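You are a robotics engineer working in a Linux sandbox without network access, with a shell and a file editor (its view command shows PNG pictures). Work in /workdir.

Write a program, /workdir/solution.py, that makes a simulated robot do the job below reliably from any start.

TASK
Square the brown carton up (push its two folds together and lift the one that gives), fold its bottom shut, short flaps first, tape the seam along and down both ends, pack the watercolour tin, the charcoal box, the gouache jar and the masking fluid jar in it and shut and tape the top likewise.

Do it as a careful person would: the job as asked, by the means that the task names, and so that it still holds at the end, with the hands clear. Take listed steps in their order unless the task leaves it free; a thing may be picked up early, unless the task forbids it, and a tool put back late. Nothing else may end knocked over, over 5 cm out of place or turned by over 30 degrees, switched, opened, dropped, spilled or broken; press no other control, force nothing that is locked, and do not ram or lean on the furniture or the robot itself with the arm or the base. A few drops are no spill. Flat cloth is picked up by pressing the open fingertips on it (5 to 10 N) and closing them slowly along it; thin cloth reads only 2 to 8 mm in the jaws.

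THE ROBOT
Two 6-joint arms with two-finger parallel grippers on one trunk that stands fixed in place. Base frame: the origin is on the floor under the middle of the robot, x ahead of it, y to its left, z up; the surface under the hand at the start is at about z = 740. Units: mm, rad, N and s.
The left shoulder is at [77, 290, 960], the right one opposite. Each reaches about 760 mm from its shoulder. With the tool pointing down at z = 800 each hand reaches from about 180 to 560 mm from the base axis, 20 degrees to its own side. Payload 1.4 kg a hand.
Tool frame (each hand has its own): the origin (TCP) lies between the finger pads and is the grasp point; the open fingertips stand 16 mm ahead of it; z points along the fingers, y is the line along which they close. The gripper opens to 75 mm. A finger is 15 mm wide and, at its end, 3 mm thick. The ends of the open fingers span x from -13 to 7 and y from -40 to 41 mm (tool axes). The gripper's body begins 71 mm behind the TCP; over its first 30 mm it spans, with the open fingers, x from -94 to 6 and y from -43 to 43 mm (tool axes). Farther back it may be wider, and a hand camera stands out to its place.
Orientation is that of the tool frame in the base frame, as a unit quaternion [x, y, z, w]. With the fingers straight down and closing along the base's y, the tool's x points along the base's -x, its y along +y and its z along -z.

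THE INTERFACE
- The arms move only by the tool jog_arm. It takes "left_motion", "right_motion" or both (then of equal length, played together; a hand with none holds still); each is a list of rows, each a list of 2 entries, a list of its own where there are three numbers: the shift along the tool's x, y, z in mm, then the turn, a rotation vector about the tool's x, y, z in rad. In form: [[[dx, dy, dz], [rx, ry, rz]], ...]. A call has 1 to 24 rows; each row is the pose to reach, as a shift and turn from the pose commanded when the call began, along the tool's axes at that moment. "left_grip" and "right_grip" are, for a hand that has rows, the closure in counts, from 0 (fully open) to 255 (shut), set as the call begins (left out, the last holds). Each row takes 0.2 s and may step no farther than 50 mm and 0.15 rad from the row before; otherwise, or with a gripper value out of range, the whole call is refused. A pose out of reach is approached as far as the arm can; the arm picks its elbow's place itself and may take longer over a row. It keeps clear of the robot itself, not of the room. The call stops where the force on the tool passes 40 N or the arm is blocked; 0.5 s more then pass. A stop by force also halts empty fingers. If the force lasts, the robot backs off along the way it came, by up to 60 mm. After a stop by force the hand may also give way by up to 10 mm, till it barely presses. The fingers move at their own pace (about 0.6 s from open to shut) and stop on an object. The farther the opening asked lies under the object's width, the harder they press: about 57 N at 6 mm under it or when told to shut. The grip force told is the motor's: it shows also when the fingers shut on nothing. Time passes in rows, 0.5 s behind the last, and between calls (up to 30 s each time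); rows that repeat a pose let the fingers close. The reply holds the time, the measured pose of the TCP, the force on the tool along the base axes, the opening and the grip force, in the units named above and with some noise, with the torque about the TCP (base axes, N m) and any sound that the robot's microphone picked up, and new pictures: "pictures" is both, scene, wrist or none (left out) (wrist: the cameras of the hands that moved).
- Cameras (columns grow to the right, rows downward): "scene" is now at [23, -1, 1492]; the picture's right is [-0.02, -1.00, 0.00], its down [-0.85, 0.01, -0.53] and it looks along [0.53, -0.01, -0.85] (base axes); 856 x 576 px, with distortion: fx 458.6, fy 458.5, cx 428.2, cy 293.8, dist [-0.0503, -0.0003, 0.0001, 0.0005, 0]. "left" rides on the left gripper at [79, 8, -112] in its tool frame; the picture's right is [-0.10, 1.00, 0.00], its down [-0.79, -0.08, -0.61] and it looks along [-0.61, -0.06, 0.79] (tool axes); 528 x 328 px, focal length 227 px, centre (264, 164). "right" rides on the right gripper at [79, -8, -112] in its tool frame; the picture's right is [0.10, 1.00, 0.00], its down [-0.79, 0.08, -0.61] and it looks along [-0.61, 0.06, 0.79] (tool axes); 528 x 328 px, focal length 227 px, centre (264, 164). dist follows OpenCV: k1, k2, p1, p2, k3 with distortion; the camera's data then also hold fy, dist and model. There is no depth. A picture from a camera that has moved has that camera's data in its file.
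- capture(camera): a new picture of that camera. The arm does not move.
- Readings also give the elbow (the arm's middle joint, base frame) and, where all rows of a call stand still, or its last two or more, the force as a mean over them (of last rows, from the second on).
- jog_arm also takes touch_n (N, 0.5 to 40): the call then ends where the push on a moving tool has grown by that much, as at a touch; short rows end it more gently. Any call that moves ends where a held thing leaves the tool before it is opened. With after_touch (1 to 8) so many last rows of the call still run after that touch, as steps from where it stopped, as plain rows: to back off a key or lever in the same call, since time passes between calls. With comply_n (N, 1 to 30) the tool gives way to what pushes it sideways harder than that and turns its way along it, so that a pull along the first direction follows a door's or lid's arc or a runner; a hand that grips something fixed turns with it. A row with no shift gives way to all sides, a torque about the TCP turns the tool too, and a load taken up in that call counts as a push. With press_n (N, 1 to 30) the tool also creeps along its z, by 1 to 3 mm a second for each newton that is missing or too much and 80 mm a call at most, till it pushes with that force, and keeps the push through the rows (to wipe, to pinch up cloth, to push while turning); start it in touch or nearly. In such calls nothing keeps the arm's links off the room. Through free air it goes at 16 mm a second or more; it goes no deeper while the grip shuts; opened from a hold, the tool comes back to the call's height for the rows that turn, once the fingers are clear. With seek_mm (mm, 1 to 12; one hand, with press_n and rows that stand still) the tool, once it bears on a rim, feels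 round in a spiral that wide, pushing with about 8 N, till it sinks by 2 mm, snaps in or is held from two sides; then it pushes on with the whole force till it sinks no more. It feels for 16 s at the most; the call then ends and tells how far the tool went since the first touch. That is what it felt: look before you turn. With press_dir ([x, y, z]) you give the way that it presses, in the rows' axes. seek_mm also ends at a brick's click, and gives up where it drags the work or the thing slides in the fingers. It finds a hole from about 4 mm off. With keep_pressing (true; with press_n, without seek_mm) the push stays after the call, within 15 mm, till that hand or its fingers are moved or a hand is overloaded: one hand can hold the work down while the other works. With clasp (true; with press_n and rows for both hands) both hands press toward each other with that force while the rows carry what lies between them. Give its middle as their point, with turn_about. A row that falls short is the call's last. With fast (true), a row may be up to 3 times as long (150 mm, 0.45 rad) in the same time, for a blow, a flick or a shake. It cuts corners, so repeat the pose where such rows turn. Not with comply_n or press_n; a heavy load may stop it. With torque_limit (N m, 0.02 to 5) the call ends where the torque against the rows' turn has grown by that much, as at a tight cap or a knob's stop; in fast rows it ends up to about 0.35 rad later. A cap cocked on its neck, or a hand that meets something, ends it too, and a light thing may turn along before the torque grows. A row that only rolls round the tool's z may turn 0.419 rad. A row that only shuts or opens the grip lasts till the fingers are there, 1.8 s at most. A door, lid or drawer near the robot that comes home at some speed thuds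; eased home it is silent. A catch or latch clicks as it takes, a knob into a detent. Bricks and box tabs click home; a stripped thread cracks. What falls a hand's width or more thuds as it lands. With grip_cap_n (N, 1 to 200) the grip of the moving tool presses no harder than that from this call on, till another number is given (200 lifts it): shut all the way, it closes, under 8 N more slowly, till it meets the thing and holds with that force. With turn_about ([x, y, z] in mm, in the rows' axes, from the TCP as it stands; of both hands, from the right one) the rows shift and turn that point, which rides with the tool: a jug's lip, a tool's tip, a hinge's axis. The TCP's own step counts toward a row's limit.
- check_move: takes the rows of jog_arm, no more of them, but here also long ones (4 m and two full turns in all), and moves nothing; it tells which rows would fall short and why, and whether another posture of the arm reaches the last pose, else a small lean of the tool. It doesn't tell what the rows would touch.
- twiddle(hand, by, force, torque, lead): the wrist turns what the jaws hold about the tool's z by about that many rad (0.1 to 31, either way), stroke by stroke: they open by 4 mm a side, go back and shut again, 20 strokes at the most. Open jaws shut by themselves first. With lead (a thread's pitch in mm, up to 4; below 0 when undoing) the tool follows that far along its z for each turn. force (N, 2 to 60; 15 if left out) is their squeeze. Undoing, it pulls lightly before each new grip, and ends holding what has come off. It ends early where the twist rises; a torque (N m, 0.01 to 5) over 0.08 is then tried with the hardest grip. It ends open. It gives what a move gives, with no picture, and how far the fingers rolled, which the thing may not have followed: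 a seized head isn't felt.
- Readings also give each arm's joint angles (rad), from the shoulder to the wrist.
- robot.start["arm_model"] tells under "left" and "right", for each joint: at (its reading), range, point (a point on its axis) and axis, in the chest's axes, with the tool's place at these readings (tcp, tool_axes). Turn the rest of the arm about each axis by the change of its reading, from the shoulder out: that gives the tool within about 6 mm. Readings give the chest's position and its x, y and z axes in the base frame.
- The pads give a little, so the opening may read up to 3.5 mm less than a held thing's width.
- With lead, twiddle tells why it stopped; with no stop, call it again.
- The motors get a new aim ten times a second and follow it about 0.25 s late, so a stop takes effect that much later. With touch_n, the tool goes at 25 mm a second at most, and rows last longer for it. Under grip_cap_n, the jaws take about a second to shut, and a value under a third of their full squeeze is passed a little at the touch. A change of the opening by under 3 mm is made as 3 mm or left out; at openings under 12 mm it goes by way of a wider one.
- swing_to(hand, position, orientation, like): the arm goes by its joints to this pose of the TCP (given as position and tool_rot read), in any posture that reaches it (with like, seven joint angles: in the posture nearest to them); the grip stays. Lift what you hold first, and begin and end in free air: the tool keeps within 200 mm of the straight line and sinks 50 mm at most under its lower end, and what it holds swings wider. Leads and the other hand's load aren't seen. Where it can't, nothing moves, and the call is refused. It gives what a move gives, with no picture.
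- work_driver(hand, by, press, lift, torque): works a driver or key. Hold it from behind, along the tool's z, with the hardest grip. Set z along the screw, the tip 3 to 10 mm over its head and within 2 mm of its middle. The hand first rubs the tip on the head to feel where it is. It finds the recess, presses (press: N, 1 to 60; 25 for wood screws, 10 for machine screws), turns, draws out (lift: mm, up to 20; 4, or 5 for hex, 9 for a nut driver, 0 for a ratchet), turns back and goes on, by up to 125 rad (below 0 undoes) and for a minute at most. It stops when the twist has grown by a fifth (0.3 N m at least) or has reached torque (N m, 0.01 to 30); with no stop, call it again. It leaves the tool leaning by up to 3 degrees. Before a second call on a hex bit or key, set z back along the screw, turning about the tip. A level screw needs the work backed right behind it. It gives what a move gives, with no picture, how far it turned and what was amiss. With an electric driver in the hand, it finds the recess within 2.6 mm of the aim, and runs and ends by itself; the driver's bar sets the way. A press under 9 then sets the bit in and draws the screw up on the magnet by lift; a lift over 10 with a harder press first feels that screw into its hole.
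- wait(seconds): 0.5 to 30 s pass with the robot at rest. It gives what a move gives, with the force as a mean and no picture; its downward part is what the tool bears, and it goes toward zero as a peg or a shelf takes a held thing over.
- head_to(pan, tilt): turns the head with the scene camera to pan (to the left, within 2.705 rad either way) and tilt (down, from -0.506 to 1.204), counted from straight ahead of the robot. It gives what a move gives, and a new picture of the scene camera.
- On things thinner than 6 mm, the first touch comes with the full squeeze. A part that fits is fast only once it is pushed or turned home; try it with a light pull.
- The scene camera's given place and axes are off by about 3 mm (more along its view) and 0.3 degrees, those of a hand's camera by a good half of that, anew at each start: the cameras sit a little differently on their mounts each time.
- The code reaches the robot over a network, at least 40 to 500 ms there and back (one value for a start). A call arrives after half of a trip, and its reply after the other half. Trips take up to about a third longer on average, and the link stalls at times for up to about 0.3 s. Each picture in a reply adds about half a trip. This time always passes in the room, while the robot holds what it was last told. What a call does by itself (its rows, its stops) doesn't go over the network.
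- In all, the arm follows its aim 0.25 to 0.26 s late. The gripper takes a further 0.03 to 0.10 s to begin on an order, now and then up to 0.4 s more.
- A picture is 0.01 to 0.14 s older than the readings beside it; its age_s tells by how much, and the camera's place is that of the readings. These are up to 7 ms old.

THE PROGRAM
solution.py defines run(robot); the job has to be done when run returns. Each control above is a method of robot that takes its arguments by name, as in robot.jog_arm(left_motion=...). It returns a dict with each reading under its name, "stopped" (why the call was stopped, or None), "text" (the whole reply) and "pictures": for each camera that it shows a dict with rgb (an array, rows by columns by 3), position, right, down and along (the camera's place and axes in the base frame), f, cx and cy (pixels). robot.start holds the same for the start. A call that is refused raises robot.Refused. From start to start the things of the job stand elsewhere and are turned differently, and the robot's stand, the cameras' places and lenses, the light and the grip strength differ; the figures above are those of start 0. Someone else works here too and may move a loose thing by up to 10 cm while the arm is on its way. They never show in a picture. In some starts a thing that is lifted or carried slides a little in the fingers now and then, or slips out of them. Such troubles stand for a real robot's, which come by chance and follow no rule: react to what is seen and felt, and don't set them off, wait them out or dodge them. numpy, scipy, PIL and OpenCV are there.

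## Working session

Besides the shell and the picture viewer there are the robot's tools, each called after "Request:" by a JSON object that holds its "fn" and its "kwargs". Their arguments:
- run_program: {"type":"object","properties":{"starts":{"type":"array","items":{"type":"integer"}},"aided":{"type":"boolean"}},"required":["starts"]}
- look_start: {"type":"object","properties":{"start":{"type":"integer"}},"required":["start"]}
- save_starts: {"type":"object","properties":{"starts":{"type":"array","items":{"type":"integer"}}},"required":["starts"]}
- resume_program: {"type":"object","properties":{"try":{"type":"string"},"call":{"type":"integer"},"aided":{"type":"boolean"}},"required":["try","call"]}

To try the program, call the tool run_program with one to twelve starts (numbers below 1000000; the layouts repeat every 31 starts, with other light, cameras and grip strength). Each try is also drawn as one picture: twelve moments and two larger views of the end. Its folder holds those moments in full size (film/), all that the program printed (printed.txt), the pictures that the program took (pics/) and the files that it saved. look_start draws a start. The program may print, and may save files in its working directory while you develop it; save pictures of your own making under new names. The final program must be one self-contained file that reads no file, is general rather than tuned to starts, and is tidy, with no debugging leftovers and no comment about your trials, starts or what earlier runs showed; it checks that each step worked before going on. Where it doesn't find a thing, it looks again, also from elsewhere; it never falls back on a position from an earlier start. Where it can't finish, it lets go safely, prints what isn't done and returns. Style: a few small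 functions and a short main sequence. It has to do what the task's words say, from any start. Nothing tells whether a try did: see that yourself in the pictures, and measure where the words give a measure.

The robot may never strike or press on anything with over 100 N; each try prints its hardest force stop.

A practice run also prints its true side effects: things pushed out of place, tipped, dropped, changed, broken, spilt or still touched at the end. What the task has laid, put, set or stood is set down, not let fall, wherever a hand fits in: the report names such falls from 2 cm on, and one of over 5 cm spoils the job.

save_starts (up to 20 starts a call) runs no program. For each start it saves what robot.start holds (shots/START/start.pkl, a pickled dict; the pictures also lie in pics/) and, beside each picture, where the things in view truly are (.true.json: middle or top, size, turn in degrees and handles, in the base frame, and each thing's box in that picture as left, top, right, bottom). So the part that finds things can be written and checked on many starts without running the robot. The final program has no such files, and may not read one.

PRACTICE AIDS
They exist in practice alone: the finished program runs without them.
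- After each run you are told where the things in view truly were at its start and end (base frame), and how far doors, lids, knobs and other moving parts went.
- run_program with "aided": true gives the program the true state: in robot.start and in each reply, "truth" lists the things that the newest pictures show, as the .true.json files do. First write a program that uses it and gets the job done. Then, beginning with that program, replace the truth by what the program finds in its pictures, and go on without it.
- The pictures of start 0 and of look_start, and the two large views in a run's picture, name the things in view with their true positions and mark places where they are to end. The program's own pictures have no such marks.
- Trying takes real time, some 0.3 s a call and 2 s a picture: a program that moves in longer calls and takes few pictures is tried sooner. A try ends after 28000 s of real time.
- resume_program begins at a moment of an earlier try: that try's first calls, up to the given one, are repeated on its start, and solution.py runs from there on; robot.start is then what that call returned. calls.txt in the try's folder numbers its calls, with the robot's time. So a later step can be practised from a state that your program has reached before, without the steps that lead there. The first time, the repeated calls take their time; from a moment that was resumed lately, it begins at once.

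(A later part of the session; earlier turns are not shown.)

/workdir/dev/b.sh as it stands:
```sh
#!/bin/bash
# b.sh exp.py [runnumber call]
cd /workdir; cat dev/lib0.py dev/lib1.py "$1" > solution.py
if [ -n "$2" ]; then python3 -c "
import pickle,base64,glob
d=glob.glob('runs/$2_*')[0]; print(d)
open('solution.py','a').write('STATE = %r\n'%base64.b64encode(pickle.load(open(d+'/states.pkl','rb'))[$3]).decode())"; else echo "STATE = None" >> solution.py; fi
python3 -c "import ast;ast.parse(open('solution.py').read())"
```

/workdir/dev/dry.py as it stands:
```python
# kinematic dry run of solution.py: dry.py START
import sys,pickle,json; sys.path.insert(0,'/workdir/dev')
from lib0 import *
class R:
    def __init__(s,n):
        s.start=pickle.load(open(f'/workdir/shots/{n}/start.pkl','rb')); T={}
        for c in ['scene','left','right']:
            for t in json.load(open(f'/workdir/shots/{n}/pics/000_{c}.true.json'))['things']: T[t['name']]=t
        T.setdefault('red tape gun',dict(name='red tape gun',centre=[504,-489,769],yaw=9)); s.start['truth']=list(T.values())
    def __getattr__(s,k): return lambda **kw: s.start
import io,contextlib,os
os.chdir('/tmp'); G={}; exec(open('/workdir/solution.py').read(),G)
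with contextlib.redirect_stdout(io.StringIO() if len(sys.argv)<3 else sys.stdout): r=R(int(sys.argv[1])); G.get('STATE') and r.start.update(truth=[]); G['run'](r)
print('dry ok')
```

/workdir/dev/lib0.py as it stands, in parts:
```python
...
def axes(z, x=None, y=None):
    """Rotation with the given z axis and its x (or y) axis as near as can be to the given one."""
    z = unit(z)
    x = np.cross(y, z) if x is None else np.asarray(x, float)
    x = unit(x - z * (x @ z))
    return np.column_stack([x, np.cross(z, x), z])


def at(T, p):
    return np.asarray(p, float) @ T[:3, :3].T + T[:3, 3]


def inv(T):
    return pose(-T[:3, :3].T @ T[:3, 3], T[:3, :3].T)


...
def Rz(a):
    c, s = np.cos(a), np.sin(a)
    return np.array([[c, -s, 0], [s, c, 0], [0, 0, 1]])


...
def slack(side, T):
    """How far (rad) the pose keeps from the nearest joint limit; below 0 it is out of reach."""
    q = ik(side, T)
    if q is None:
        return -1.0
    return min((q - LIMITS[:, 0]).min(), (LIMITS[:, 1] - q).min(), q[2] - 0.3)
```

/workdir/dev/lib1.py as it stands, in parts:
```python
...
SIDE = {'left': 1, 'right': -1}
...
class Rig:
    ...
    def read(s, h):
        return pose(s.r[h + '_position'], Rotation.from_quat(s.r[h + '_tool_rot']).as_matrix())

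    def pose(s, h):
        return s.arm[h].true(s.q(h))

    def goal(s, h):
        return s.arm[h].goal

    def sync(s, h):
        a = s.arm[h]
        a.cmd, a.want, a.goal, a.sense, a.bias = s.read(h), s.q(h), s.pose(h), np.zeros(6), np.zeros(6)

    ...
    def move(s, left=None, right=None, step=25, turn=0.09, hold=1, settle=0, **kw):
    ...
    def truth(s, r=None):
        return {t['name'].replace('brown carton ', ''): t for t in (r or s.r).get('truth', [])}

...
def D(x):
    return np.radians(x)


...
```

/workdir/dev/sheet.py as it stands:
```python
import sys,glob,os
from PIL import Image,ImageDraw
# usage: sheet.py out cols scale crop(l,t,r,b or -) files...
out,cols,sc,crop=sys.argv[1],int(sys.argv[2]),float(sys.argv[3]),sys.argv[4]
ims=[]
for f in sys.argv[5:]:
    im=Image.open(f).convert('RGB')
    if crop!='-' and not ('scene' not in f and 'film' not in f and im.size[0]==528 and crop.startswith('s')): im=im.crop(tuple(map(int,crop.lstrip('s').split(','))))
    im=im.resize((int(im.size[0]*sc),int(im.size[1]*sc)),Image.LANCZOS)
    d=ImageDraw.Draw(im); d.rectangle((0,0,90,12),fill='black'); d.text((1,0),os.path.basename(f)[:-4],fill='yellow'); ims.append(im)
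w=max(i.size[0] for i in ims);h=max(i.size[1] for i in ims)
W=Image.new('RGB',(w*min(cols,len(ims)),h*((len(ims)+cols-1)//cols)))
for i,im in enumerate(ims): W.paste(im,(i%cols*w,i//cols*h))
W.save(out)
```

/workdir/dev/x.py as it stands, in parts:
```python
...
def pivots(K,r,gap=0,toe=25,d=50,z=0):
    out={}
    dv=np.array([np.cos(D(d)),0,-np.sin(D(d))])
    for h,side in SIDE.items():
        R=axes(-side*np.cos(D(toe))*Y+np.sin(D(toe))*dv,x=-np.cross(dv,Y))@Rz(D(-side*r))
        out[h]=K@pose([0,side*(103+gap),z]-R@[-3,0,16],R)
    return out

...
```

```bash
cd /workdir/dev; cat > e25.py <<'E'

def main(g):
    K=pose([425,-91,835],Rz(D(-6)))
    def P(r,gap=0,z=0): return pivots(K,r,gap,25,60,z)
    def st(t):
        T=g.truth(); print(t,g.n,[int(g.pose(h)[2,3]) for h in SIDE],[T.get(k,{}).get('centre') for k in ('left wall','right wall')],T.get('brown carton',{}).get('tilt'),[g.r[h+'_contact_force'] for h in SIDE])
    def push(F):
        for h,sd in SIDE.items(): g.arm[h].push=(-sd*F*K[:3,1],np.array([-3,0,16.]))
    for r,w,F in ((-85,0,7),(0,0,7),(0,40,7),(0,0,14),(60,0,14)):
        push(0); g.move(**P(r,25),left_grip=int(255-w*3.4),right_grip=int(255-w*3.4)); g.move(**P(r,12),settle=1); g.move(**P(r,0),step=6)
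        push(F); g.move(**P(r),hold=2,pictures='scene'); st((r,w,F))
        for z in (8,16,30):
            g.move(**P(r,0,z),step=8,hold=0,pictures='scene'); st(z)
        g.move(**P(r,0,30),hold=10,pictures='scene'); st('wait')
        g.move(**P(r,0,0),step=10)
E
cat g0.py e25.py > x.py; ./b.sh dev/x.py 047 200; python3 dry.py 1 v | grep -E "ERR|ok|Err"
```

```text
runs/047_start1
dry ok
```

Request:
{"fn": "resume_program", "kwargs": {"try": "047_start1", "call": 200, "aided": true}}

```text
start 1: the program ran to its end; ended at 465 s after 50 calls; force stops 0; side effects: kit carton right is still touched; kit carton left is still touched; picture: runs/048_start1/film.png
truly, at the start (base frame, mm): brown carton middle [402.0, -53.0, 742.0], turned -97.0 degrees; watercolour tin middle [436.0, 133.0, 751.0], turned 90.0 degrees; brown carton inside top [358.0, -48.0, 813.0], turned -97.0 degrees; charcoal box middle [624.0, 222.0, 753.0], turned 26.0 degrees; gouache jar middle [421.0, 218.0, 761.0], turned 131.0 degrees; masking fluid jar middle [577.0, 105.0, 761.0], turned -72.0 degrees; brown carton back bottom flap middle [300.0, -182.0, 751.0], turned to 0.0 degrees (shut 90.0, open 0.0); brown carton front bottom flap middle [317.0, -43.0, 742.0], turned to 0.0 degrees (shut 90.0, open 0.0); brown carton left bottom flap middle [324.0, -14.0, 748.0], turned to 0.0 degrees (shut 90.0, open 0.0); brown carton back wall middle [386.0, -192.0, 751.0], turned to 178.0 degrees (shut 90.0, open 0.0); brown carton left wall middle [406.0, -23.0, 748.0], turned to 2.0 degrees (shut 90.0, open 0.0); brown carton left top flap middle [488.0, -33.0, 748.0], turned to 0.0 degrees (shut 90.0, open 0.0); brown carton back top flap middle [472.0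, -202.0, 751.0], turned to 0.0 degrees (shut 90.0, open 0.0); brown carton front top flap middle [488.0, -63.0, 742.0], turned to 0.0 degrees (shut 90.0, open 0.0)
truly, at the end (base frame, mm): brown carton middle [325.0, -74.0, 861.0], turned -98.0 degrees; watercolour tin middle [437.0, 135.0, 751.0], turned 90.0 degrees; brown carton inside top [396.0, -84.0, 906.0], turned -98.0 degrees; charcoal box middle [624.0, 222.0, 753.0], turned 26.0 degrees; gouache jar middle [421.0, 218.0, 761.0], turned 131.0 degrees; masking fluid jar middle [577.0, 105.0, 761.0], turned -72.0 degrees; brown carton right wall middle [382.0, -187.0, 861.0], turned to 88.3 degrees (shut 90.0, open 0.0); brown carton left wall middle [409.0, 15.0, 861.0], turned to 88.3 degrees (shut 90.0, open 0.0); brown carton right top flap middle [382.0, -187.0, 779.0], turned to -0.0 degrees (shut 90.0, open 0.0); brown carton left top flap middle [409.0, 15.0, 779.0], turned to 0.9 degrees (shut 90.0, open 0.0); brown carton right bottom flap middle [388.0, -151.0, 908.0], turned to 89.8 degrees (shut 90.0, open 0.0); brown carton left bottom flap middle [403.0, -20.0, 908.0], turned to 89.8 degrees (shut 90.0, open 0.0); brown carton back wall middle [466.0, -97.0, 861.0], turned to 91.7 degrees (shut 90.0, open 0.0); brown carton back bottom flap middle [431.0, -92.0, 912.0], turned to 89.6 degrees (shut 90.0, open 0.0); brown carton back top flap middle [466.0, -97.0, 775.0], turned to 1.0 degrees (shut 90.0, open 0.0); brown carton front bottom flap middle [360.0, -79.0, 912.0], turned to 90.1 degrees (shut 90.0, open 0.0)
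truly, parts that move: brown carton back bottom flap turns from 90 (shut) to 0 (open) degrees: 0 at the start, 0 to 90.1 on the way, 89.6 at the end; brown carton front bottom flap turns from 90 (shut) to 0 (open) degrees: 0 at the start, 0 to 90.3 on the way, 90.1 at the end; brown carton left bottom flap turns from 90 (shut) to 0 (open) degrees: 0 at the start, 0 to 89.9 on the way, 89.8 at the end; brown carton back wall turns from 90 (shut) to 0 (open) degrees: 178 at the start, 91.6 to 178 on the way, 91.7 at the end; brown carton left wall turns from 90 (shut) to 0 (open) degrees: 2 at the start, 2 to 88.4 on the way, 88.3 at the end; brown carton left top flap turns from 90 (shut) to 0 (open) degrees: 0 at the start, 0 to 0.9 on the way, 0.9 at the end; brown carton back top flap turns from 90 (shut) to 0 (open) degrees: 0 at the start, 0 to 1.5 on the way, 1 at the end; brown carton front top flap turns from 90 (shut) to 0 (open) degrees: 0 at the start, 0 to 0.7 on the way, 0.7 at the end
.0, 861.0], [414.0, -193.0, 861.0]] 90 [[0.1, 5.7, -0.9], [-1.3, -5.1, -1.9]]
30 208 [871, 869] [[435.0, 10.0, 861.0], [414.0, -193.0, 861.0]] 90 [[0.7, 5.8, -1.1], [-0.9, -6.5, -1.7]]
wait 209 [871, 869] [[435.0, 10.0, 861.0], [414.0, -193.0, 861.0]] 90 [[0.6, 6.0, -2.1], [-0.2, -6.5, -1.5]]
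(0, 0, 7) 215 [840, 841] [[434.0, 11.0, 861.0], [416.0, -192.0, 861.0]] 90 [[-2.1, 7.1, 1.1], [-0.2, -7.4, -1.2]]
8 216 [846, 849] [[434.0, 11.0, 861.0], [416.0, -192.0, 861.0]] 90 [[1.9, 6.8, -2.3], [-1.3, -6.8, -0.4]]
16 217 [855, 856] [[434.0, 11.0, 861.0], [417.0, -192.0, 861.0]] 90 [[0.3, 6.0, -1.8], [-1.2, -5.9, -1.6]]
30 218 [868, 870] [[434.0, 11.0, 861.0], [417.0, -192.0, 861.0]] 90 [[-0.2, 6.9, -1.8], [-0.4, -5.4, -2.2]]
wait 219 [868, 871] [[434.0, 11.0, 861.0], [417.0, -192.0, 861.0]] 90 [[0.9, 7.0, -2.2], [-0.7, -6.1, -2.0]]
(0, 40, 7) 225 [841, 837] [[432.0, 10.0, 862.0], [416.0, -193.0, 861.0]] 90 [[-1.6, 10.2, 0.5], [-0.6, -11.9, -1.0]]
8 226 [843, 845] [[432.0, 10.0, 863.0], [416.0, -193.0, 869.0]] 90 [[1.1, 11.4, -1.5], [-1.8, -11.0, -1.1]]
16 227 [853, 852] [[432.0, 10.0, 873.0], [417.0, -193.0, 877.0]] 90 [[2.1, 10.8, -2.3], [-1.6, -9.6, -1.4]]
30 228 [866, 866] [[436.0, 10.0, 881.0], [422.0, -193.0, 881.0]] 118 [[-0.2, 9.8, -2.0], [-1.0, -10.0, -2.3]]
wait 229 [865, 866] [[435.0, 10.0, 881.0], [422.0, -193.0, 881.0]] 118 [[1.7, 10.9, -2.0], [-1.0, -10.6, -2.0]]
(0, 0, 14) 235 [840, 840] [[405.0, 14.0, 861.0], [390.0, -189.0, 861.0]] 90 [[-0.6, 13.4, 1.2], [0.1, -12.9, -1.0]]
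8 236 [844, 849] [[405.0, 14.0, 861.0], [389.0, -189.0, 862.0]] 90 [[0.6, 13.7, -1.5], [-1.4, -11.7, -0.2]]
16 237 [854, 858] [[405.0, 14.0, 861.0], [389.0, -189.0, 862.0]] 90 [[0.7, 12.0, -1.8], [-0.4, -10.7, -1.6]]
30 238 [869, 871] [[405.0, 14.0, 861.0], [389.0, -190.0, 862.0]] 90 [[1.3, 12.6, -2.3], [-1.3, -12.2, -1.4]]
wait 239 [868, 871] [[405.0, 14.0, 861.0], [389.0, -190.0, 861.0]] 90 [[0.7, 12.7, -0.7], [-1.2, -12.1, -0.9]]
(60, 0, 14) 245 [845, 842] [[409.0, 14.0, 861.0], [385.0, -188.0, 861.0]] 90 [[0.2, 15.1, 1.3], [-1.7, -15.1, -1.7]]
8 246 [849, 850] [[409.0, 14.0, 861.0], [385.0, -188.0, 862.0]] 90 [[4.0, 14.5, -1.5], [-0.6, -15.2, -1.7]]
16 247 [858, 858] [[409.0, 15.0, 861.0], [383.0, -187.0, 861.0]] 90 [[3.3, 14.6, -1.3], [-2.3, -15.3, -1.7]]
30 248 [874, 872] [[409.0, 15.0, 861.0], [381.0, -187.0, 861.0]] 90 [[3.2, 11.7, -1.9], [-2.2, -12.2, -0.4]]
wait 249 [873, 872] [[409.0, 15.0, 861.0], [381.0, -187.0, 861.0]] 90 [[4.1, 14.2, -1.0], [-2.7, -12.3, -1.6]]
```

```bash
cd /workdir/dev
cat > e26.py <<'E'

def main(g):
    def push(F):
        for h,sd in SIDE.items(): g.arm[h].push=(-sd*F*K[:3,1],np.array([-3,0,16.]))
    K=pose([425,-91,885],Rz(D(-6)))
    g.move(**pivots(K,-85,25,25,60))
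    for r,w,toe in [(0,w,25) for w in (0,5,12,25,70)]+[(r,20,25) for r in (-85,-45,-20,-8,8,20,45,85)]+[(0,20,t) for t in (12,40,55)]+[(0,0,55)]:
        def P(gap=0,z=0): return pivots(K,r,gap+abs(np.sin(D(r)))*w/2*np.sin(D(toe))+8*np.sin(D(toe))-3,toe,60,z)
        def st():
            T=g.truth(); return [T.get(k,{}).get('centre',[0,0,861])[2]-861 for k in ('left wall','right wall')]
        push(0); g.move(**P(16),left_grip=int(255-w*3.4),right_grip=int(255-w*3.4),hold=2); g.move(**P(0),step=6)
        push(8); g.move(**P(),hold=2)
        g.move(**P(0,14),step=8,hold=3,pictures='scene'); print((r,w,toe),g.n,st(),g.r['left_width'],g.r['left_contact_force'][1])
        g.move(**P(0,-2),step=10)
        push(0); g.move(**P(16),pictures='scene')
        t=g.truth()['inside']; K=pose([*t['top'][:2],885],Rz(D(t['yaw']+90)))
E
cat g0.py e26.py > x.py; ./b.sh dev/x.py 047 200; python3 dry.py 1 v | grep -E "ERR|ok|Err"
```

```text
runs/047_start1Traceback (most recent call last):
  File "/workdir/dev/dry.py", line 13, in <module>
    with contextlib.redirect_stdout(io.StringIO() if len(sys.argv)<3 else sys.stdout): r=R(int(sys.argv[1])); G.get('STATE') and r.start.update(truth=[]); G['run'](r)
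                                                                                                                                                           ~~~~~~~~^^^
  File "<string>", line 321, in run
  File "<string>", line 428, in main
KeyError: 'inside'
```

Request:
{"fn": "resume_program", "kwargs": {"try": "047_start1", "call": 200, "aided": true}}

```text
start 1: the program ran to its end; ended at 561 s after 103 calls; force stops 0; side effects: none; picture: runs/049_start1/film.png
truly, at the start (base frame, mm): brown carton middle [402.0, -53.0, 742.0], turned -97.0 degrees; watercolour tin middle [436.0, 133.0, 751.0], turned 90.0 degrees; brown carton inside top [358.0, -48.0, 813.0], turned -97.0 degrees; charcoal box middle [624.0, 222.0, 753.0], turned 26.0 degrees; gouache jar middle [421.0, 218.0, 761.0], turned 131.0 degrees; masking fluid jar middle [577.0, 105.0, 761.0], turned -72.0 degrees; brown carton back bottom flap middle [300.0, -182.0, 751.0], turned to 0.0 degrees (shut 90.0, open 0.0); brown carton front bottom flap middle [317.0, -43.0, 742.0], turned to 0.0 degrees (shut 90.0, open 0.0); brown carton left bottom flap middle [324.0, -14.0, 748.0], turned to 0.0 degrees (shut 90.0, open 0.0); brown carton back wall middle [386.0, -192.0, 751.0], turned to 178.0 degrees (shut 90.0, open 0.0); brown carton left wall middle [406.0, -23.0, 748.0], turned to 2.0 degrees (shut 90.0, open 0.0); brown carton left top flap middle [488.0, -33.0, 748.0], turned to 0.0 degrees (shut 90.0, open 0.0); brown carton back top flap middle [472.0, -202.0, 751.0], turned to 0.0 degrees (shut 90.0, open 0.0); brown carton front top flap middle [488.0, -63.0, 742.0], turned to 0.0 degrees (shut 90.0, open 0.0)
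truly, at the end (base frame, mm): brown carton middle [354.0, -56.0, 861.0], turned -83.0 degrees; watercolour tin middle [437.0, 135.0, 751.0], turned 90.0 degrees; brown carton inside top [425.0, -46.0, 906.0], turned -83.0 degrees; charcoal box middle [624.0, 222.0, 753.0], turned 26.0 degrees; gouache jar middle [421.0, 218.0, 761.0], turned 131.0 degrees; masking fluid jar middle [577.0, 105.0, 761.0], turned -72.0 degrees; brown carton left wall middle [412.0, 53.0, 861.0], turned to 88.3 degrees (shut 90.0, open 0.0); brown carton right wall middle [438.0, -149.0, 861.0], turned to 88.3 degrees (shut 90.0, open 0.0); brown carton left bottom flap middle [416.0, 17.0, 908.0], turned to 89.7 degrees (shut 90.0, open 0.0); brown carton right bottom flap middle [435.0, -114.0, 908.0], turned to 89.7 degrees (shut 90.0, open 0.0); brown carton right top flap middle [438.0, -149.0, 779.0], turned to -0.0 degrees (shut 90.0, open 0.0); brown carton left top flap middle [412.0, 52.0, 779.0], turned to 0.8 degrees (shut 90.0, open 0.0); brown carton front bottom flap middle [389.0, -51.0, 912.0], turned to 89.9 degrees (shut 90.0, open 0.0); brown carton back bottom flap middle [461.0, -45.0, 913.0], turned to 89.2 degrees (shut 90.0, open 0.0); brown carton back wall middle [496.0, -41.0, 861.0], turned to 91.7 degrees (shut 90.0, open 0.0); brown carton front top flap middle [354.0, -56.0, 775.0], turned to 0.1 degrees (shut 90.0, open 0.0)
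truly, parts that move: brown carton back bottom flap turns from 90 (shut) to 0 (open) degrees: 0 at the start, 0 to 90.1 on the way, 89.2 at the end; brown carton front bottom flap turns from 90 (shut) to 0 (open) degrees: 0 at the start, 0 to 90.3 on the way, 89.9 at the end; brown carton left bottom flap turns from 90 (shut) to 0 (open) degrees: 0 at the start, 0 to 89.9 on the way, 89.7 at the end; brown carton back wall turns from 90 (shut) to 0 (open) degrees: 178 at the start, 91.6 to 178 on the way, 91.7 at the end; brown carton left wall turns from 90 (shut) to 0 (open) degrees: 2 at the start, 2 to 88.4 on the way, 88.3 at the end; brown carton left top flap turns from 90 (shut) to 0 (open) degrees: 0 at the start, 0 to 0.9 on the way, 0.8 at the end; brown carton back top flap turns from 90 (shut) to 0 (open) degrees: 0 at the start, 0 to 1.6 on the way, 1.3 at the end; brown carton front top flap turns from 90 (shut) to 0 (open) degrees: 0 at the start, -0.8 to 0.6 on the way, 0.1 at the end
(0, 0, 25) 205 [0.0, 0.0] 0.0 7.3
(0, 5, 25) 211 [8.0, 13.0] 5.5 8.1
(0, 12, 25) 217 [10.0, 12.0] 11.5 8.9
(0, 25, 25) 223 [11.0, 13.0] 24.4 9.3
(0, 70, 25) 229 [0.0, 0.0] 69.6 2.4
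(-85, 20, 25) 235 [0.0, 0.0] 20.0 6.5
(-45, 20, 25) 241 [0.0, 1.0] 19.6 9.3
(-20, 20, 25) 247 [1.0, 0.0] 19.2 9.6
(-8, 20, 25) 253 [3.0, 0.0] 19.2 8.8
(8, 20, 25) 259 [0.0, 1.0] 19.2 8.9
(20, 20, 25) 265 [0.0, 0.0] 19.6 10.0
(45, 20, 25) 271 [0.0, 0.0] 20.0 5.2
(85, 20, 25) 277 [0.0, 0.0] 20.0 6.2
(0, 20, 12) 283 [12.0, 15.0] 19.6 10.6
(0, 20, 40) 289 [13.0, 16.0] 19.2 9.0
(0, 20, 55) 295 [13.0, 14.0] 19.2 9.0
(0, 0, 55) 301 [13.0, 14.0] 0.0 5.8
```

```bash
cd /workdir/dev; grep -n "clasp=" e*.py | cut -c1-220
cat >> g0.py <<'E'
def hook(K,gap=0,toe=30,d=90,z=0,r=0,w=75):
    out={}
    dv=np.array([np.cos(D(d)),0,-np.sin(D(d))])
    for h,side in SIDE.items():
        R=axes(-side*np.cos(D(toe))*Y+np.sin(D(toe))*dv,x=-np.cross(dv,Y))@Rz(D(-side*r))
        out[h]=K@pose([0,side*(103+gap),z]-R@[-3,np.sign(R[:,1]@dv)*w/2,16],R)
    return out
E
cat > e26.py <<'E'

def main(g):
    def push(F):
        for h,sd in SIDE.items(): g.arm[h].push=(-sd*F*K[:3,1],at(inv(P()[h]),at(K,[0,sd*103,0])))
    K=pose([425,-91,885],Rz(D(-6)))
    g.move(**pivots(K,-85,25,25,60))
    for r,w,toe,F in [(20,20,25,2),(20,20,25,4),(20,20,25,-6),(0,20,25,3),(0,20,25,16),(0,20,25,8),(20,20,55,8),(90,20,25,8),(90,40,25,8),(0,75,30,3),(0,75,30,8),(15,75,30,8),(-15,75,30,8),(15,75,50,8),(15,75,50,3)]:
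        def P(gap=0,z=0):
            if w==75: return hook(K,gap,toe,90,z+5,r)
            return pivots(K,r,gap+abs(np.cos(D(r)))*(w/2+3)*np.sin(D(toe))+8*abs(np.sin(D(r)))*np.sin(D(toe)),toe,60,z)
        def st():
            T=g.truth(); return [T.get(k,{}).get('centre',[0,0,861])[2]-861 for k in ('left wall','right wall')]
        push(0); g.move(**P(30),left_grip=int(255-w*3.4),right_grip=int(255-w*3.4),hold=2); g.move(**P(8),settle=1); g.move(**P(-1),step=4)
        if F<0:
            g.move(**P(),hold=6,press_n=-F,clasp=True)
            g.move(**P(0,14),step=8,hold=3,pictures='scene',press_n=-F,clasp=True)
        else:
            push(F); g.move(**P(),hold=2)
            g.move(**P(0,14),step=8,hold=3,pictures='scene')
        print((r,w,toe,F),g.n,st(),g.r['left_contact_force'][1],[int((inv(K)@g.pose(h))[1,3]-(inv(K)@g.goal(h))[1,3]) for h in SIDE])
        if F<0:
            for h in SIDE: g.sync(h)
        g.move(**P(0,-2),step=10)
        push(0); g.move(**P(30),pictures='scene')
        t=g.truth().get('inside')
        if t: K=pose([*t['top'][:2],885],Rz(D(t['yaw']+90)))
E
cat g0.py e26.py > x.py; ./b.sh dev/x.py 047 200; python3 dry.py 1 v | grep -E "ERR|ok|Err"
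```

```text
runs/047_start1
dry ok
```

Request:
{"fn": "resume_program", "kwargs": {"try": "047_start1", "call": 200, "aided": true}}

```text
start 1: the program ran to its end; ended at 519 s after 82 calls; force stops 0; side effects: kit carton right bottom is still touched; picture: runs/050_start1/film.png
truly, at the start (base frame, mm): brown carton middle [402.0, -53.0, 742.0], turned -97.0 degrees; watercolour tin middle [436.0, 133.0, 751.0], turned 90.0 degrees; brown carton inside top [358.0, -48.0, 813.0], turned -97.0 degrees; charcoal box middle [624.0, 222.0, 753.0], turned 26.0 degrees; gouache jar middle [421.0, 218.0, 761.0], turned 131.0 degrees; masking fluid jar middle [577.0, 105.0, 761.0], turned -72.0 degrees; brown carton back bottom flap middle [300.0, -182.0, 751.0], turned to 0.0 degrees (shut 90.0, open 0.0); brown carton front bottom flap middle [317.0, -43.0, 742.0], turned to 0.0 degrees (shut 90.0, open 0.0); brown carton left bottom flap middle [324.0, -14.0, 748.0], turned to 0.0 degrees (shut 90.0, open 0.0); brown carton back wall middle [386.0, -192.0, 751.0], turned to 178.0 degrees (shut 90.0, open 0.0); brown carton left wall middle [406.0, -23.0, 748.0], turned to 2.0 degrees (shut 90.0, open 0.0); brown carton left top flap middle [488.0, -33.0, 748.0], turned to 0.0 degrees (shut 90.0, open 0.0); brown carton back top flap middle [472.0, -202.0, 751.0], turned to 0.0 degrees (shut 90.0, open 0.0); brown carton front top flap middle [488.0, -63.0, 742.0], turned to 0.0 degrees (shut 90.0, open 0.0)
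truly, at the end (base frame, mm): brown carton middle [366.0, -135.0, 881.0], turned -84.0 degrees; watercolour tin middle [437.0, 135.0, 751.0], turned 90.0 degrees; brown carton inside top [438.0, -139.0, 925.0], turned -84.0 degrees; charcoal box middle [624.0, 222.0, 753.0], turned 26.0 degrees; gouache jar middle [421.0, 218.0, 761.0], turned 131.0 degrees; brown carton left wall middle [427.0, -31.0, 906.0], turned to 88.3 degrees (shut 90.0, open 0.0); brown carton right bottom flap middle [446.0, -205.0, 911.0], turned to 89.7 degrees (shut 90.0, open 0.0); brown carton left bottom flap middle [431.0, -77.0, 943.0], turned to 89.7 degrees (shut 90.0, open 0.0); brown carton right wall middle [448.0, -228.0, 857.0], turned to 88.3 degrees (shut 90.0, open 0.0); brown carton front bottom flap middle [402.0, -144.0, 931.0], turned to 90.0 degrees (shut 90.0, open 0.0); brown carton back bottom flap middle [475.0, -140.0, 930.0], turned to 89.4 degrees (shut 90.0, open 0.0); brown carton left top flap middle [426.0, -12.0, 826.0], turned to 0.9 degrees (shut 90.0, open 0.0); brown carton back wall middle [509.0, -124.0, 881.0], turned to 91.7 degrees (shut 90.0, open 0.0); brown carton right top flap middle [446.0, -208.0, 777.0], turned to -0.0 degrees (shut 90.0, open 0.0); brown carton front top flap middle [365.0, -115.0, 797.0], turned to 0.9 degrees (shut 90.0, open 0.0); brown carton back top flap middle [507.0, -103.0, 797.0], turned to 1.2 degrees (shut 90.0, open 0.0)
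truly, parts that move: brown carton back bottom flap turns from 90 (shut) to 0 (open) degrees: 0 at the start, 0 to 90.1 on the way, 89.4 at the end; brown carton front bottom flap turns from 90 (shut) to 0 (open) degrees: 0 at the start, 0 to 90.3 on the way, 90 at the end; brown carton left bottom flap turns from 90 (shut) to 0 (open) degrees: 0 at the start, 0 to 89.9 on the way, 89.7 at the end; brown carton back wall turns from 90 (shut) to 0 (open) degrees: 178 at the start, 91.6 to 178 on the way, 91.7 at the end; brown carton left wall turns from 90 (shut) to 0 (open) degrees: 2 at the start, 2 to 88.4 on the way, 88.3 at the end; brown carton left top flap turns from 90 (shut) to 0 (open) degrees: 0 at the start, 0 to 0.9 on the way, 0.9 at the end; brown carton back top flap turns from 90 (shut) to 0 (open) degrees: 0 at the start, 0 to 1.5 on the way, 1.2 at the end; brown carton front top flap turns from 90 (shut) to 0 (open) degrees: 0 at the start, 0 to 0.9 on the way, 0.9 at the end
(20, 20, 25, 2) 207 [0.0, 0.0] -0.3 [0, 0]
(20, 20, 25, 4) 215 [0.0, 0.0] 1.1 [-3, 1]
(20, 20, 25, -6) 223 [0.0, 0.0] 6.5 [0, 2]
(0, 20, 25, 3) 231 [0.0, 0.0] 3.2 [-2, 0]
(0, 20, 25, 16) 239 [10.0, 15.0] 14.6 [-4, 4]
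(0, 20, 25, 8) 247 [13.0, 13.0] 8.6 [-2, 2]
(20, 20, 55, 8) 255 [14.0, 12.0] 7.8 [-3, 4]
(90, 20, 25, 8) 263 [0.0, 0.0] 10.0 [-2, 0]
(90, 40, 25, 8) 271 [0.0, 0.0] 9.3 [-3, 0]
(0, 75, 30, 3) 279 [0.0, 0.0] 2.3 [-2, 4]
ERR SHORT 282 right hand out of reach, approached as far as the arm can row 1 (row 1: joint 4 at its end (1 is at the shoulder); short by 4.0 mm and 0.017 rad)
```

```bash
cd /workdir/dev; cat > e26.py <<'E'

def main(g):
    def push(F):
        for h,sd in SIDE.items(): g.arm[h].push=(-sd*F*K[:3,1],at(inv(P()[h]),at(K,[0,sd*103,0])))
    K=pose([425,-91,875],Rz(D(-6)))
    g.move(**pivots(K,-85,25,25,60))
    for r,w,toe,F in [(r,15,55,8) for r in (-40,-20,-8,8,40,80)]+[(r,15,40,8) for r in (-20,-8,8,20)]+[(0,15,65,8),(20,15,65,8),(0,15,55,5),(20,0,55,8),(0,75,40,8),(15,75,40,8)]:
        def P(gap=0,z=0):
            if w==75: return hook(K,gap,toe,70,z,r)
            return pivots(K,r,gap+abs(np.cos(D(r)))*(w/2+3)*np.sin(D(toe))+8*abs(np.sin(D(r)))*np.sin(D(toe)),toe,80,z)
        def st():
            T=g.truth(); return [T.get(k,{}).get('centre',[0,0,861])[2]-861 for k in ('left wall','right wall')]
        push(0); g.move(**P(45 if w==75 else 20),left_grip=int(255-w*3.4),right_grip=int(255-w*3.4),hold=2); g.move(**P(8),settle=1); g.move(**P(-1),step=4)
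        push(F); g.move(**P(),hold=2)
        g.move(**P(0,14),step=8,hold=3,pictures='scene')
        print((r,w,toe,F),g.n,st(),g.r['left_contact_force'][1],[int((inv(K)@g.pose(h))[1,3]-(inv(K)@g.goal(h))[1,3]) for h in SIDE])
        g.move(**P(0,-2),step=10)
        push(0); g.move(**P(25),pictures='scene')
        t=g.truth().get('inside')
        if t: K=pose([*t['top'][:2],875],Rz(D(t['yaw']+90)))
E
cat g0.py e26.py > x.py; ./b.sh dev/x.py 047 200; python3 dry.py 1 v | grep -E "ERR|ok|Err"
```

```text
runs/047_start1
dry ok
```

Request:
{"fn": "resume_program", "kwargs": {"try": "047_start1", "call": 200, "aided": true}}

```text
start 1: the program ran to its end; ended at 595 s after 129 calls; force stops 0; side effects: none; picture: runs/051_start1/film.png
truly, at the start (base frame, mm): brown carton middle [402.0, -53.0, 742.0], turned -97.0 degrees; watercolour tin middle [436.0, 133.0, 751.0], turned 90.0 degrees; brown carton inside top [358.0, -48.0, 813.0], turned -97.0 degrees; charcoal box middle [624.0, 222.0, 753.0], turned 26.0 degrees; gouache jar middle [421.0, 218.0, 761.0], turned 131.0 degrees; masking fluid jar middle [577.0, 105.0, 761.0], turned -72.0 degrees; brown carton back bottom flap middle [300.0, -182.0, 751.0], turned to 0.0 degrees (shut 90.0, open 0.0); brown carton front bottom flap middle [317.0, -43.0, 742.0], turned to 0.0 degrees (shut 90.0, open 0.0); brown carton left bottom flap middle [324.0, -14.0, 748.0], turned to 0.0 degrees (shut 90.0, open 0.0); brown carton back wall middle [386.0, -192.0, 751.0], turned to 178.0 degrees (shut 90.0, open 0.0); brown carton left wall middle [406.0, -23.0, 748.0], turned to 2.0 degrees (shut 90.0, open 0.0); brown carton left top flap middle [488.0, -33.0, 748.0], turned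 to 0.0 degrees (shut 90.0, open 0.0); brown carton back top flap middle [472.0, -202.0, 751.0], turned to 0.0 degrees (shut 90.0, open 0.0); brown carton front top flap middle [488.0, -63.0, 742.0], turned to 0.0 degrees (shut 90.0, open 0.0)
truly, at the end (base frame, mm): brown carton middle [285.0, -70.0, 861.0], turned -96.0 degrees; watercolour tin middle [437.0, 135.0, 751.0], turned 90.0 degrees; brown carton inside top [356.0, -77.0, 906.0], turned -96.0 degrees; charcoal box middle [624.0, 222.0, 753.0], turned 26.0 degrees; gouache jar middle [421.0, 218.0, 761.0], turned 131.0 degrees; masking fluid jar middle [577.0, 105.0, 761.0], turned -72.0 degrees; brown carton right bottom flap middle [350.0, -145.0, 908.0], turned to 89.7 degrees (shut 90.0, open 0.0); brown carton right wall middle [346.0, -180.0, 861.0], turned to 88.3 degrees (shut 90.0, open 0.0); brown carton left bottom flap middle [362.0, -13.0, 908.0], turned to 89.7 degrees (shut 90.0, open 0.0); brown carton left wall middle [366.0, 22.0, 861.0], turned to 88.3 degrees (shut 90.0, open 0.0); brown carton front bottom flap middle [320.0, -74.0, 912.0], turned to 90.0 degrees (shut 90.0, open 0.0); brown carton back bottom flap middle [392.0, -85.0, 913.0], turned to 89.3 degrees (shut 90.0, open 0.0); brown carton right top flap middle [346.0, -180.0, 779.0], turned to -0.0 degrees (shut 90.0, open 0.0); brown carton left top flap middle [366.0, 22.0, 779.0], turned to 0.9 degrees (shut 90.0, open 0.0); brown carton back wall middle [427.0, -88.0, 861.0], turned to 91.7 degrees (shut 90.0, open 0.0); brown carton front top flap middle [285.0, -70.0, 775.0], turned to 0.7 degrees (shut 90.0, open 0.0)
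truly, parts that move: brown carton back bottom flap turns from 90 (shut) to 0 (open) degrees: 0 at the start, 0 to 90.1 on the way, 89.3 at the end; brown carton front bottom flap turns from 90 (shut) to 0 (open) degrees: 0 at the start, 0 to 90.3 on the way, 90 at the end; brown carton left bottom flap turns from 90 (shut) to 0 (open) degrees: 0 at the start, 0 to 89.9 on the way, 89.7 at the end; brown carton back wall turns from 90 (shut) to 0 (open) degrees: 178 at the start, 91.6 to 178 on the way, 91.7 at the end; brown carton left wall turns from 90 (shut) to 0 (open) degrees: 2 at the start, 2 to 88.4 on the way, 88.3 at the end; brown carton left top flap turns from 90 (shut) to 0 (open) degrees: 0 at the start, 0 to 0.9 on the way, 0.9 at the end; brown carton back top flap turns from 90 (shut) to 0 (open) degrees: 0 at the start, 0 to 1.9 on the way, 1.5 at the end; brown carton front top flap turns from 90 (shut) to 0 (open) degrees: 0 at the start, -0.2 to 0.7 on the way, 0.7 at the end
(-40, 15, 55, 8) 207 [9.0, 14.0] 5.4 [-6, 4]
(-20, 15, 55, 8) 215 [9.0, 16.0] 5.2 [-7, 1]
(-8, 15, 55, 8) 223 [9.0, 15.0] 4.9 [-5, 3]
(8, 15, 55, 8) 231 [8.0, 12.0] 4.3 [-4, 1]
(40, 15, 55, 8) 239 [8.0, 14.0] 5.7 [-3, 1]
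(80, 15, 55, 8) 247 [0.0, 0.0] 6.0 [-3, 0]
(-20, 15, 40, 8) 255 [10.0, 14.0] 4.2 [-3, 3]
(-8, 15, 40, 8) 263 [13.0, 15.0] 5.6 [-4, 2]
(8, 15, 40, 8) 271 [8.0, 14.0] 6.1 [-3, 2]
(20, 15, 40, 8) 279 [8.0, 15.0] 6.0 [-2, 2]
(0, 15, 65, 8) 287 [7.0, 18.0] 6.2 [-4, 2]
(20, 15, 65, 8) 295 [11.0, 11.0] 5.3 [-3, 2]
(0, 15, 55, 5) 303 [7.0, 14.0] 3.5 [-2, 2]
(20, 0, 55, 8) 311 [10.0, 13.0] 5.3 [-4, 2]
(0, 75, 40, 8) 319 [9.0, 15.0] 6.6 [-3, 1]
(15, 75, 40, 8) 327 [13.0, 16.0] 6.8 [-1, 0]
```

```bash
cd /workdir/dev
cat >> g0.py <<'E'
def tips(K,gap=0,toe=50,d=80,w=12):
    out={}
    dv=np.array([np.cos(D(d)),0,-np.sin(D(d))])
    for h,side in SIDE.items():
        R=axes(-side*np.cos(D(toe))*Y+np.sin(D(toe))*dv,x=-np.cross(dv,Y))
        out[h]=K@pose([0,side*(103+gap),0]-R@[-1,-np.sign(R[:,1]@dv)*(w/2+3),14],R)
    return out
def clasp(g,K,F):
    for h,sd in SIDE.items(): g.arm[h].push=(-sd*F*K[:3,1],np.array([0,0,14.]))
def cst(g,t):
    T=g.truth(); print(t,g.n,[g.pose(h)[:3,3].round().tolist() for h in SIDE],[T.get(k,{}).get('centre') for k in ('left wall','right wall','brown carton')],T.get('brown carton',{}).get('tilt'),g.r.get('heard'))
E
cat > e27.py <<'E'

def main(g):
    K=pose([424,-93,826],Rz(D(-7)))
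    P=lambda x,z,gap=0: tips(K@pose([x-4,0,z]),gap)
    g.move(**P(0,30,25),left_grip=214,right_grip=214); g.move(**P(0,0,10),settle=1); g.move(**P(0,0,-1),step=4)
    clasp(g,K,8); g.move(**P(0,0),hold=2,pictures='both'); cst(g,'clasp')
    for x,z in ((9,7),(20,14),(32,20),(45,25),(45,32),(30,40),(10,45),(0,45),(0,45),(0,30),(0,20),(0,10),(0,3)):
        g.move(**P(x,z),step=5,pictures='scene'); cst(g,(x,z))
    clasp(g,K,0); g.move(**P(0,3,20),pictures='scene'); cst(g,'off')
E
cat g0.py e27.py > x.py; ./b.sh dev/x.py 047 200; python3 dry.py 1 v | grep -E "ERR|ok|Err"
```

```text
runs/047_start1
dry ok
```

Request:
{"fn": "resume_program", "kwargs": {"try": "047_start1", "call": 200, "aided": true}}

```text
start 1: the program ran to its end; ended at 417 s after 19 calls; force stops 0; side effects: none; picture: runs/052_start1/film.png
truly, at the start (base frame, mm): brown carton middle [402.0, -53.0, 742.0], turned -97.0 degrees; watercolour tin middle [436.0, 133.0, 751.0], turned 90.0 degrees; brown carton inside top [358.0, -48.0, 813.0], turned -97.0 degrees; charcoal box middle [624.0, 222.0, 753.0], turned 26.0 degrees; gouache jar middle [421.0, 218.0, 761.0], turned 131.0 degrees; masking fluid jar middle [577.0, 105.0, 761.0], turned -72.0 degrees; brown carton back bottom flap middle [300.0, -182.0, 751.0], turned to 0.0 degrees (shut 90.0, open 0.0); brown carton front bottom flap middle [317.0, -43.0, 742.0], turned to 0.0 degrees (shut 90.0, open 0.0); brown carton left bottom flap middle [324.0, -14.0, 748.0], turned to 0.0 degrees (shut 90.0, open 0.0); brown carton back wall middle [386.0, -192.0, 751.0], turned to 178.0 degrees (shut 90.0, open 0.0); brown carton left wall middle [406.0, -23.0, 748.0], turned to 2.0 degrees (shut 90.0,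 open 0.0); brown carton left top flap middle [488.0, -33.0, 748.0], turned to 0.0 degrees (shut 90.0, open 0.0); brown carton back top flap middle [472.0, -202.0, 751.0], turned to 0.0 degrees (shut 90.0, open 0.0); brown carton front top flap middle [488.0, -63.0, 742.0], turned to 0.0 degrees (shut 90.0, open 0.0)
truly, at the end (base frame, mm): brown carton middle [346.0, -84.0, 861.0], turned -96.0 degrees; watercolour tin middle [437.0, 135.0, 751.0], turned 90.0 degrees; brown carton inside top [418.0, -91.0, 906.0], turned -96.0 degrees; charcoal box middle [624.0, 222.0, 753.0], turned 26.0 degrees; gouache jar middle [421.0, 218.0, 761.0], turned 131.0 degrees; masking fluid jar middle [577.0, 105.0, 761.0], turned -72.0 degrees; brown carton right wall middle [408.0, -195.0, 861.0], turned to 88.4 degrees (shut 90.0, open 0.0); brown carton left wall middle [428.0, 8.0, 861.0], turned to 88.4 degrees (shut 90.0, open 0.0); brown carton left top flap middle [428.0, 8.0, 779.0], turned to 0.9 degrees (shut 90.0, open 0.0); brown carton right top flap middle [407.0, -195.0, 779.0], turned to -0.0 degrees (shut 90.0, open 0.0); brown carton right bottom flap middle [412.0, -159.0, 908.0], turned to 89.9 degrees (shut 90.0, open 0.0); brown carton left bottom flap middle [423.0, -27.0, 908.0], turned to 89.9 degrees (shut 90.0, open 0.0); brown carton back wall middle [489.0, -102.0, 861.0], turned to 91.6 degrees (shut 90.0, open 0.0); brown carton front bottom flap middle [382.0, -88.0, 912.0], turned to 90.2 degrees (shut 90.0, open 0.0); brown carton back bottom flap middle [453.0, -99.0, 912.0], turned to 89.9 degrees (shut 90.0, open 0.0); brown carton front top flap middle [346.0, -84.0, 775.0], turned to 0.1 degrees (shut 90.0, open 0.0)
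truly, parts that move: brown carton back bottom flap turns from 90 (shut) to 0 (open) degrees: 0 at the start, 0 to 90.1 on the way, 89.9 at the end; brown carton front bottom flap turns from 90 (shut) to 0 (open) degrees: 0 at the start, 0 to 90.3 on the way, 90.2 at the end; brown carton left bottom flap turns from 90 (shut) to 0 (open) degrees: 0 at the start, 0 to 89.9 on the way, 89.9 at the end; brown carton back wall turns from 90 (shut) to 0 (open) degrees: 178 at the start, 91.6 to 178 on the way, 91.6 at the end; brown carton left wall turns from 90 (shut) to 0 (open) degrees: 2 at the start, 2 to 88.4 on the way, 88.4 at the end; brown carton left top flap turns from 90 (shut) to 0 (open) degrees: 0 at the start, 0 to 0.9 on the way, 0.9 at the end; brown carton back top flap turns from 90 (shut) to 0 (open) degrees: 0 at the start, 0 to 1.5 on the way, 1.5 at the end; brown carton front top flap turns from 90 (shut) to 0 (open) degrees: 0 at the start, 0 to 0.1 on the way, 0.1 at the end
clasp 205 [[437.0, 21.0, 837.0], [404.0, -209.0, 832.0]] [[437.0, 7.0, 862.0], [411.0, -195.0, 861.0], [353.0, -83.0, 862.0]] 90 None
(9, 7) 206 [[441.0, 22.0, 841.0], [413.0, -211.0, 838.0]] [[441.0, 7.0, 867.0], [421.0, -196.0, 868.0], [359.0, -85.0, 867.0]] 90 None
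(20, 14) 207 [[451.0, 21.0, 845.0], [422.0, -212.0, 845.0]] [[451.0, 6.0, 872.0], [430.0, -197.0, 874.0], [369.0, -86.0, 874.0]] 90 None
(32, 20) 208 [[464.0, 19.0, 852.0], [434.0, -213.0, 851.0]] [[464.0, 5.0, 878.0], [442.0, -198.0, 881.0], [381.0, -87.0, 880.0]] 90 None
(45, 25) 209 [[475.0, 17.0, 856.0], [447.0, -214.0, 857.0]] [[475.0, 4.0, 882.0], [454.0, -199.0, 887.0], [393.0, -88.0, 885.0]] 90 None
(45, 32) 210 [[475.0, 17.0, 863.0], [447.0, -214.0, 862.0]] [[475.0, 4.0, 887.0], [454.0, -199.0, 891.0], [393.0, -88.0, 890.0]] 91 None
(30, 40) 211 [[459.0, 19.0, 866.0], [432.0, -213.0, 870.0]] [[459.0, 6.0, 891.0], [440.0, -197.0, 899.0], [378.0, -87.0, 897.0]] 92 None
(10, 45) 212 [[439.0, 22.0, 871.0], [412.0, -210.0, 873.0]] [[440.0, 8.0, 896.0], [420.0, -195.0, 902.0], [359.0, -84.0, 902.0]] 92 None
(0, 45) 213 [[429.0, 23.0, 872.0], [402.0, -209.0, 875.0]] [[430.0, 9.0, 898.0], [410.0, -194.0, 903.0], [349.0, -84.0, 903.0]] 92 None
(0, 45) 214 [[429.0, 23.0, 873.0], [402.0, -209.0, 874.0]] [[430.0, 9.0, 898.0], [410.0, -194.0, 903.0], [349.0, -84.0, 903.0]] 92 None
(0, 30) 215 [[429.0, 23.0, 862.0], [401.0, -209.0, 859.0]] [[430.0, 8.0, 888.0], [409.0, -194.0, 888.0], [348.0, -84.0, 890.0]] 92 None
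(0, 20) 216 [[429.0, 23.0, 852.0], [402.0, -208.0, 849.0]] [[430.0, 8.0, 878.0], [410.0, -194.0, 878.0], [349.0, -84.0, 881.0]] 92 None
(0, 10) 217 [[430.0, 23.0, 842.0], [401.0, -208.0, 839.0]] [[430.0, 8.0, 868.0], [409.0, -194.0, 868.0], [348.0, -84.0, 871.0]] 92 None
(0, 3) 218 [[429.0, 24.0, 836.0], [401.0, -208.0, 833.0]] [[429.0, 9.0, 862.0], [409.0, -194.0, 862.0], [348.0, -84.0, 863.0]] 90 None
off 219 [[434.0, 47.0, 831.0], [400.0, -230.0, 833.0]] [[428.0, 8.0, 861.0], [408.0, -195.0, 861.0], [346.0, -84.0, 861.0]] 90 None
```

```bash
cd /workdir; rm -f dev/*.png; python3 dev/sheet.py dev/a.png 5 .8 300,130,670,400 $(ls runs/052_start1/pics/*_scene.png | tail -15)
```

```text
(no output)
```

View /workdir/dev/a.png

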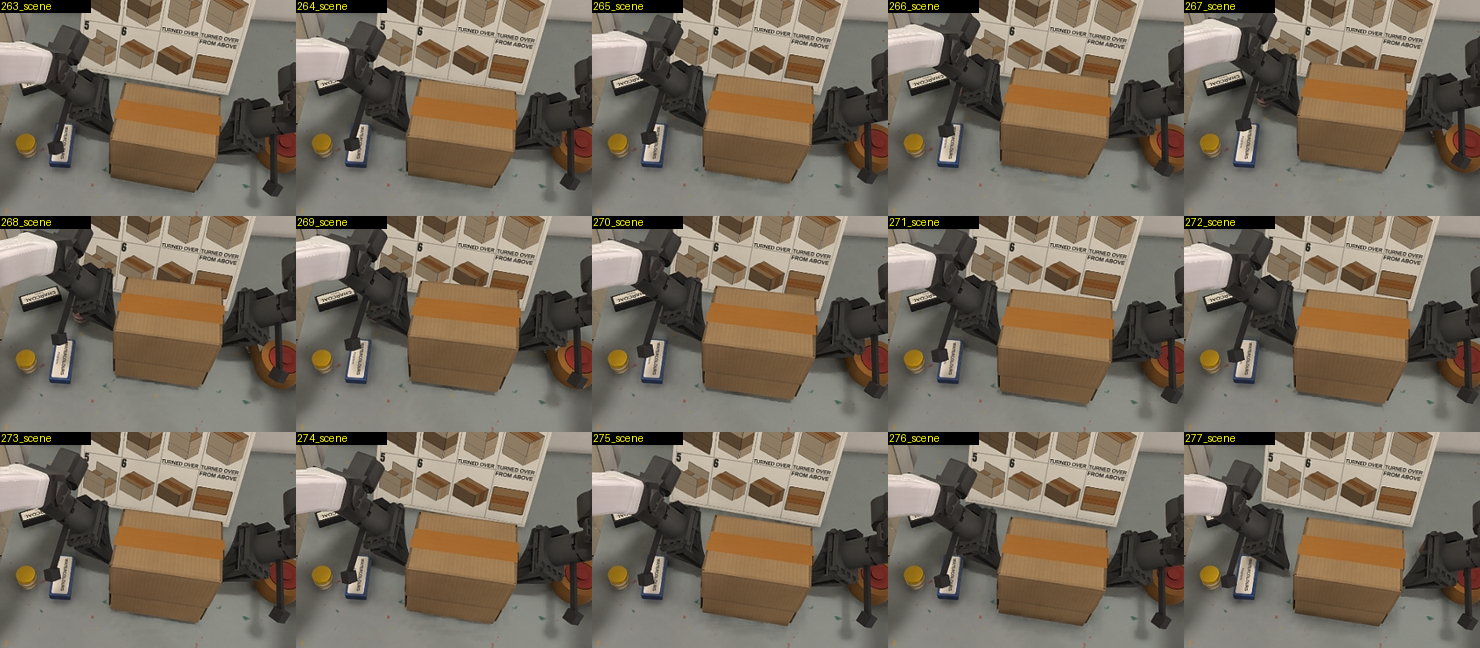

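```bash
cd /workdir/dev
cat > s10.py <<'E'
exec(open('lib0.py').read()); exec(open('lib1.py').read()); exec(open('g0.py').read())
def rng(K,toe,r=0):
    ok=[d for d in range(-20,160,5) if min(slack(SIDE[h],T@pose(R=Rz(D(r*SIDE[h])))) for h,T in tips(K,0,toe,d).items())>.1]
    return '%3d..%3d'%(ok[0],ok[-1]) if ok else '   --   '
for toe in (42,52):
 for yaw,y in ((0,-30),(0,-120),(20,-100)):
  for z in (815,860,920):
    print(toe,yaw,y,z,'  '.join('%d: %s'%(x,rng(pose([x,y,z],Rz(D(yaw))),toe)) for x in (330,370,410,450,490,530)))
E
python3 s10.py
```

```text
42 0 -30 815 330:  35..140  370:  30..130  410:  25..125  450:  20..115  490:  15..105  530:  10.. 95
42 0 -30 860 330:  30..135  370:  20..125  410:  15..120  450:  15..110  490:  10..105  530:   5.. 95
42 0 -30 920 330:  25..125  370:  10..120  410:   5..110  450:   5..105  490:   0.. 95  530:   0.. 90
42 0 -120 815 330:  30..130  370:  25..120  410:  20..115  450:  15..105  490:  10.. 95  530:  10.. 90
42 0 -120 860 330:  25..120  370:  15..115  410:  15..110  450:  10..100  490:   5.. 95  530:   5.. 85
42 0 -120 920 330:  15..110  370:   5..105  410:   5..100  450:   5.. 95  490:   0.. 85  530:   0.. 80
42 20 -100 815 330:  30..105  370:  30.. 95  410:  25.. 90  450:  20.. 80  490:  20.. 70  530:  15.. 55
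42 20 -100 860 330:  20..100  370:  20.. 90  410:  15.. 80  450:  15.. 75  490:  10.. 65  530:   5.. 55
42 20 -100 920 330:   5.. 85  370:   5.. 80  410:   5.. 75  450:   5.. 65  490:   0.. 60  530:   0.. 50
52 0 -30 815 330:  40..135  370:  30..125  410:  25..120  450:  20..110  490:  15..105  530:  10.. 95
52 0 -30 860 330:  35..130  370:  20..120  410:  15..115  450:  15..110  490:  10..100  530:   5.. 90
52 0 -30 920 330:  25..120  370:  15..115  410:   5..105  450:   5..100  490:   5.. 95  530:   0.. 85
52 0 -120 815 330:  35..130  370:  25..120  410:  20..115  450:  20..105  490:  15..100  530:  10.. 90
52 0 -120 860 330:  30..120  370:  20..115  410:  15..110  450:  15..100  490:  10.. 95  530:   5.. 85
52 0 -120 920 330:  25..110  370:  15..105  410:   5..100  450:   5.. 95  490:   5.. 90  530:   0.. 80
52 20 -100 815 330:  20..110  370:  20..100  410:  20.. 95  450:  15.. 85  490:  15.. 75  530:  10.. 65
52 20 -100 860 330:  15..105  370:  15.. 95  410:  10.. 90  450:  10.. 80  490:  10.. 75  530:   5.. 65
52 20 -100 920 330:   5.. 90  370:   5.. 85  410:   5.. 80  450:   0.. 75  490:   0.. 65  530:   0.. 60
```

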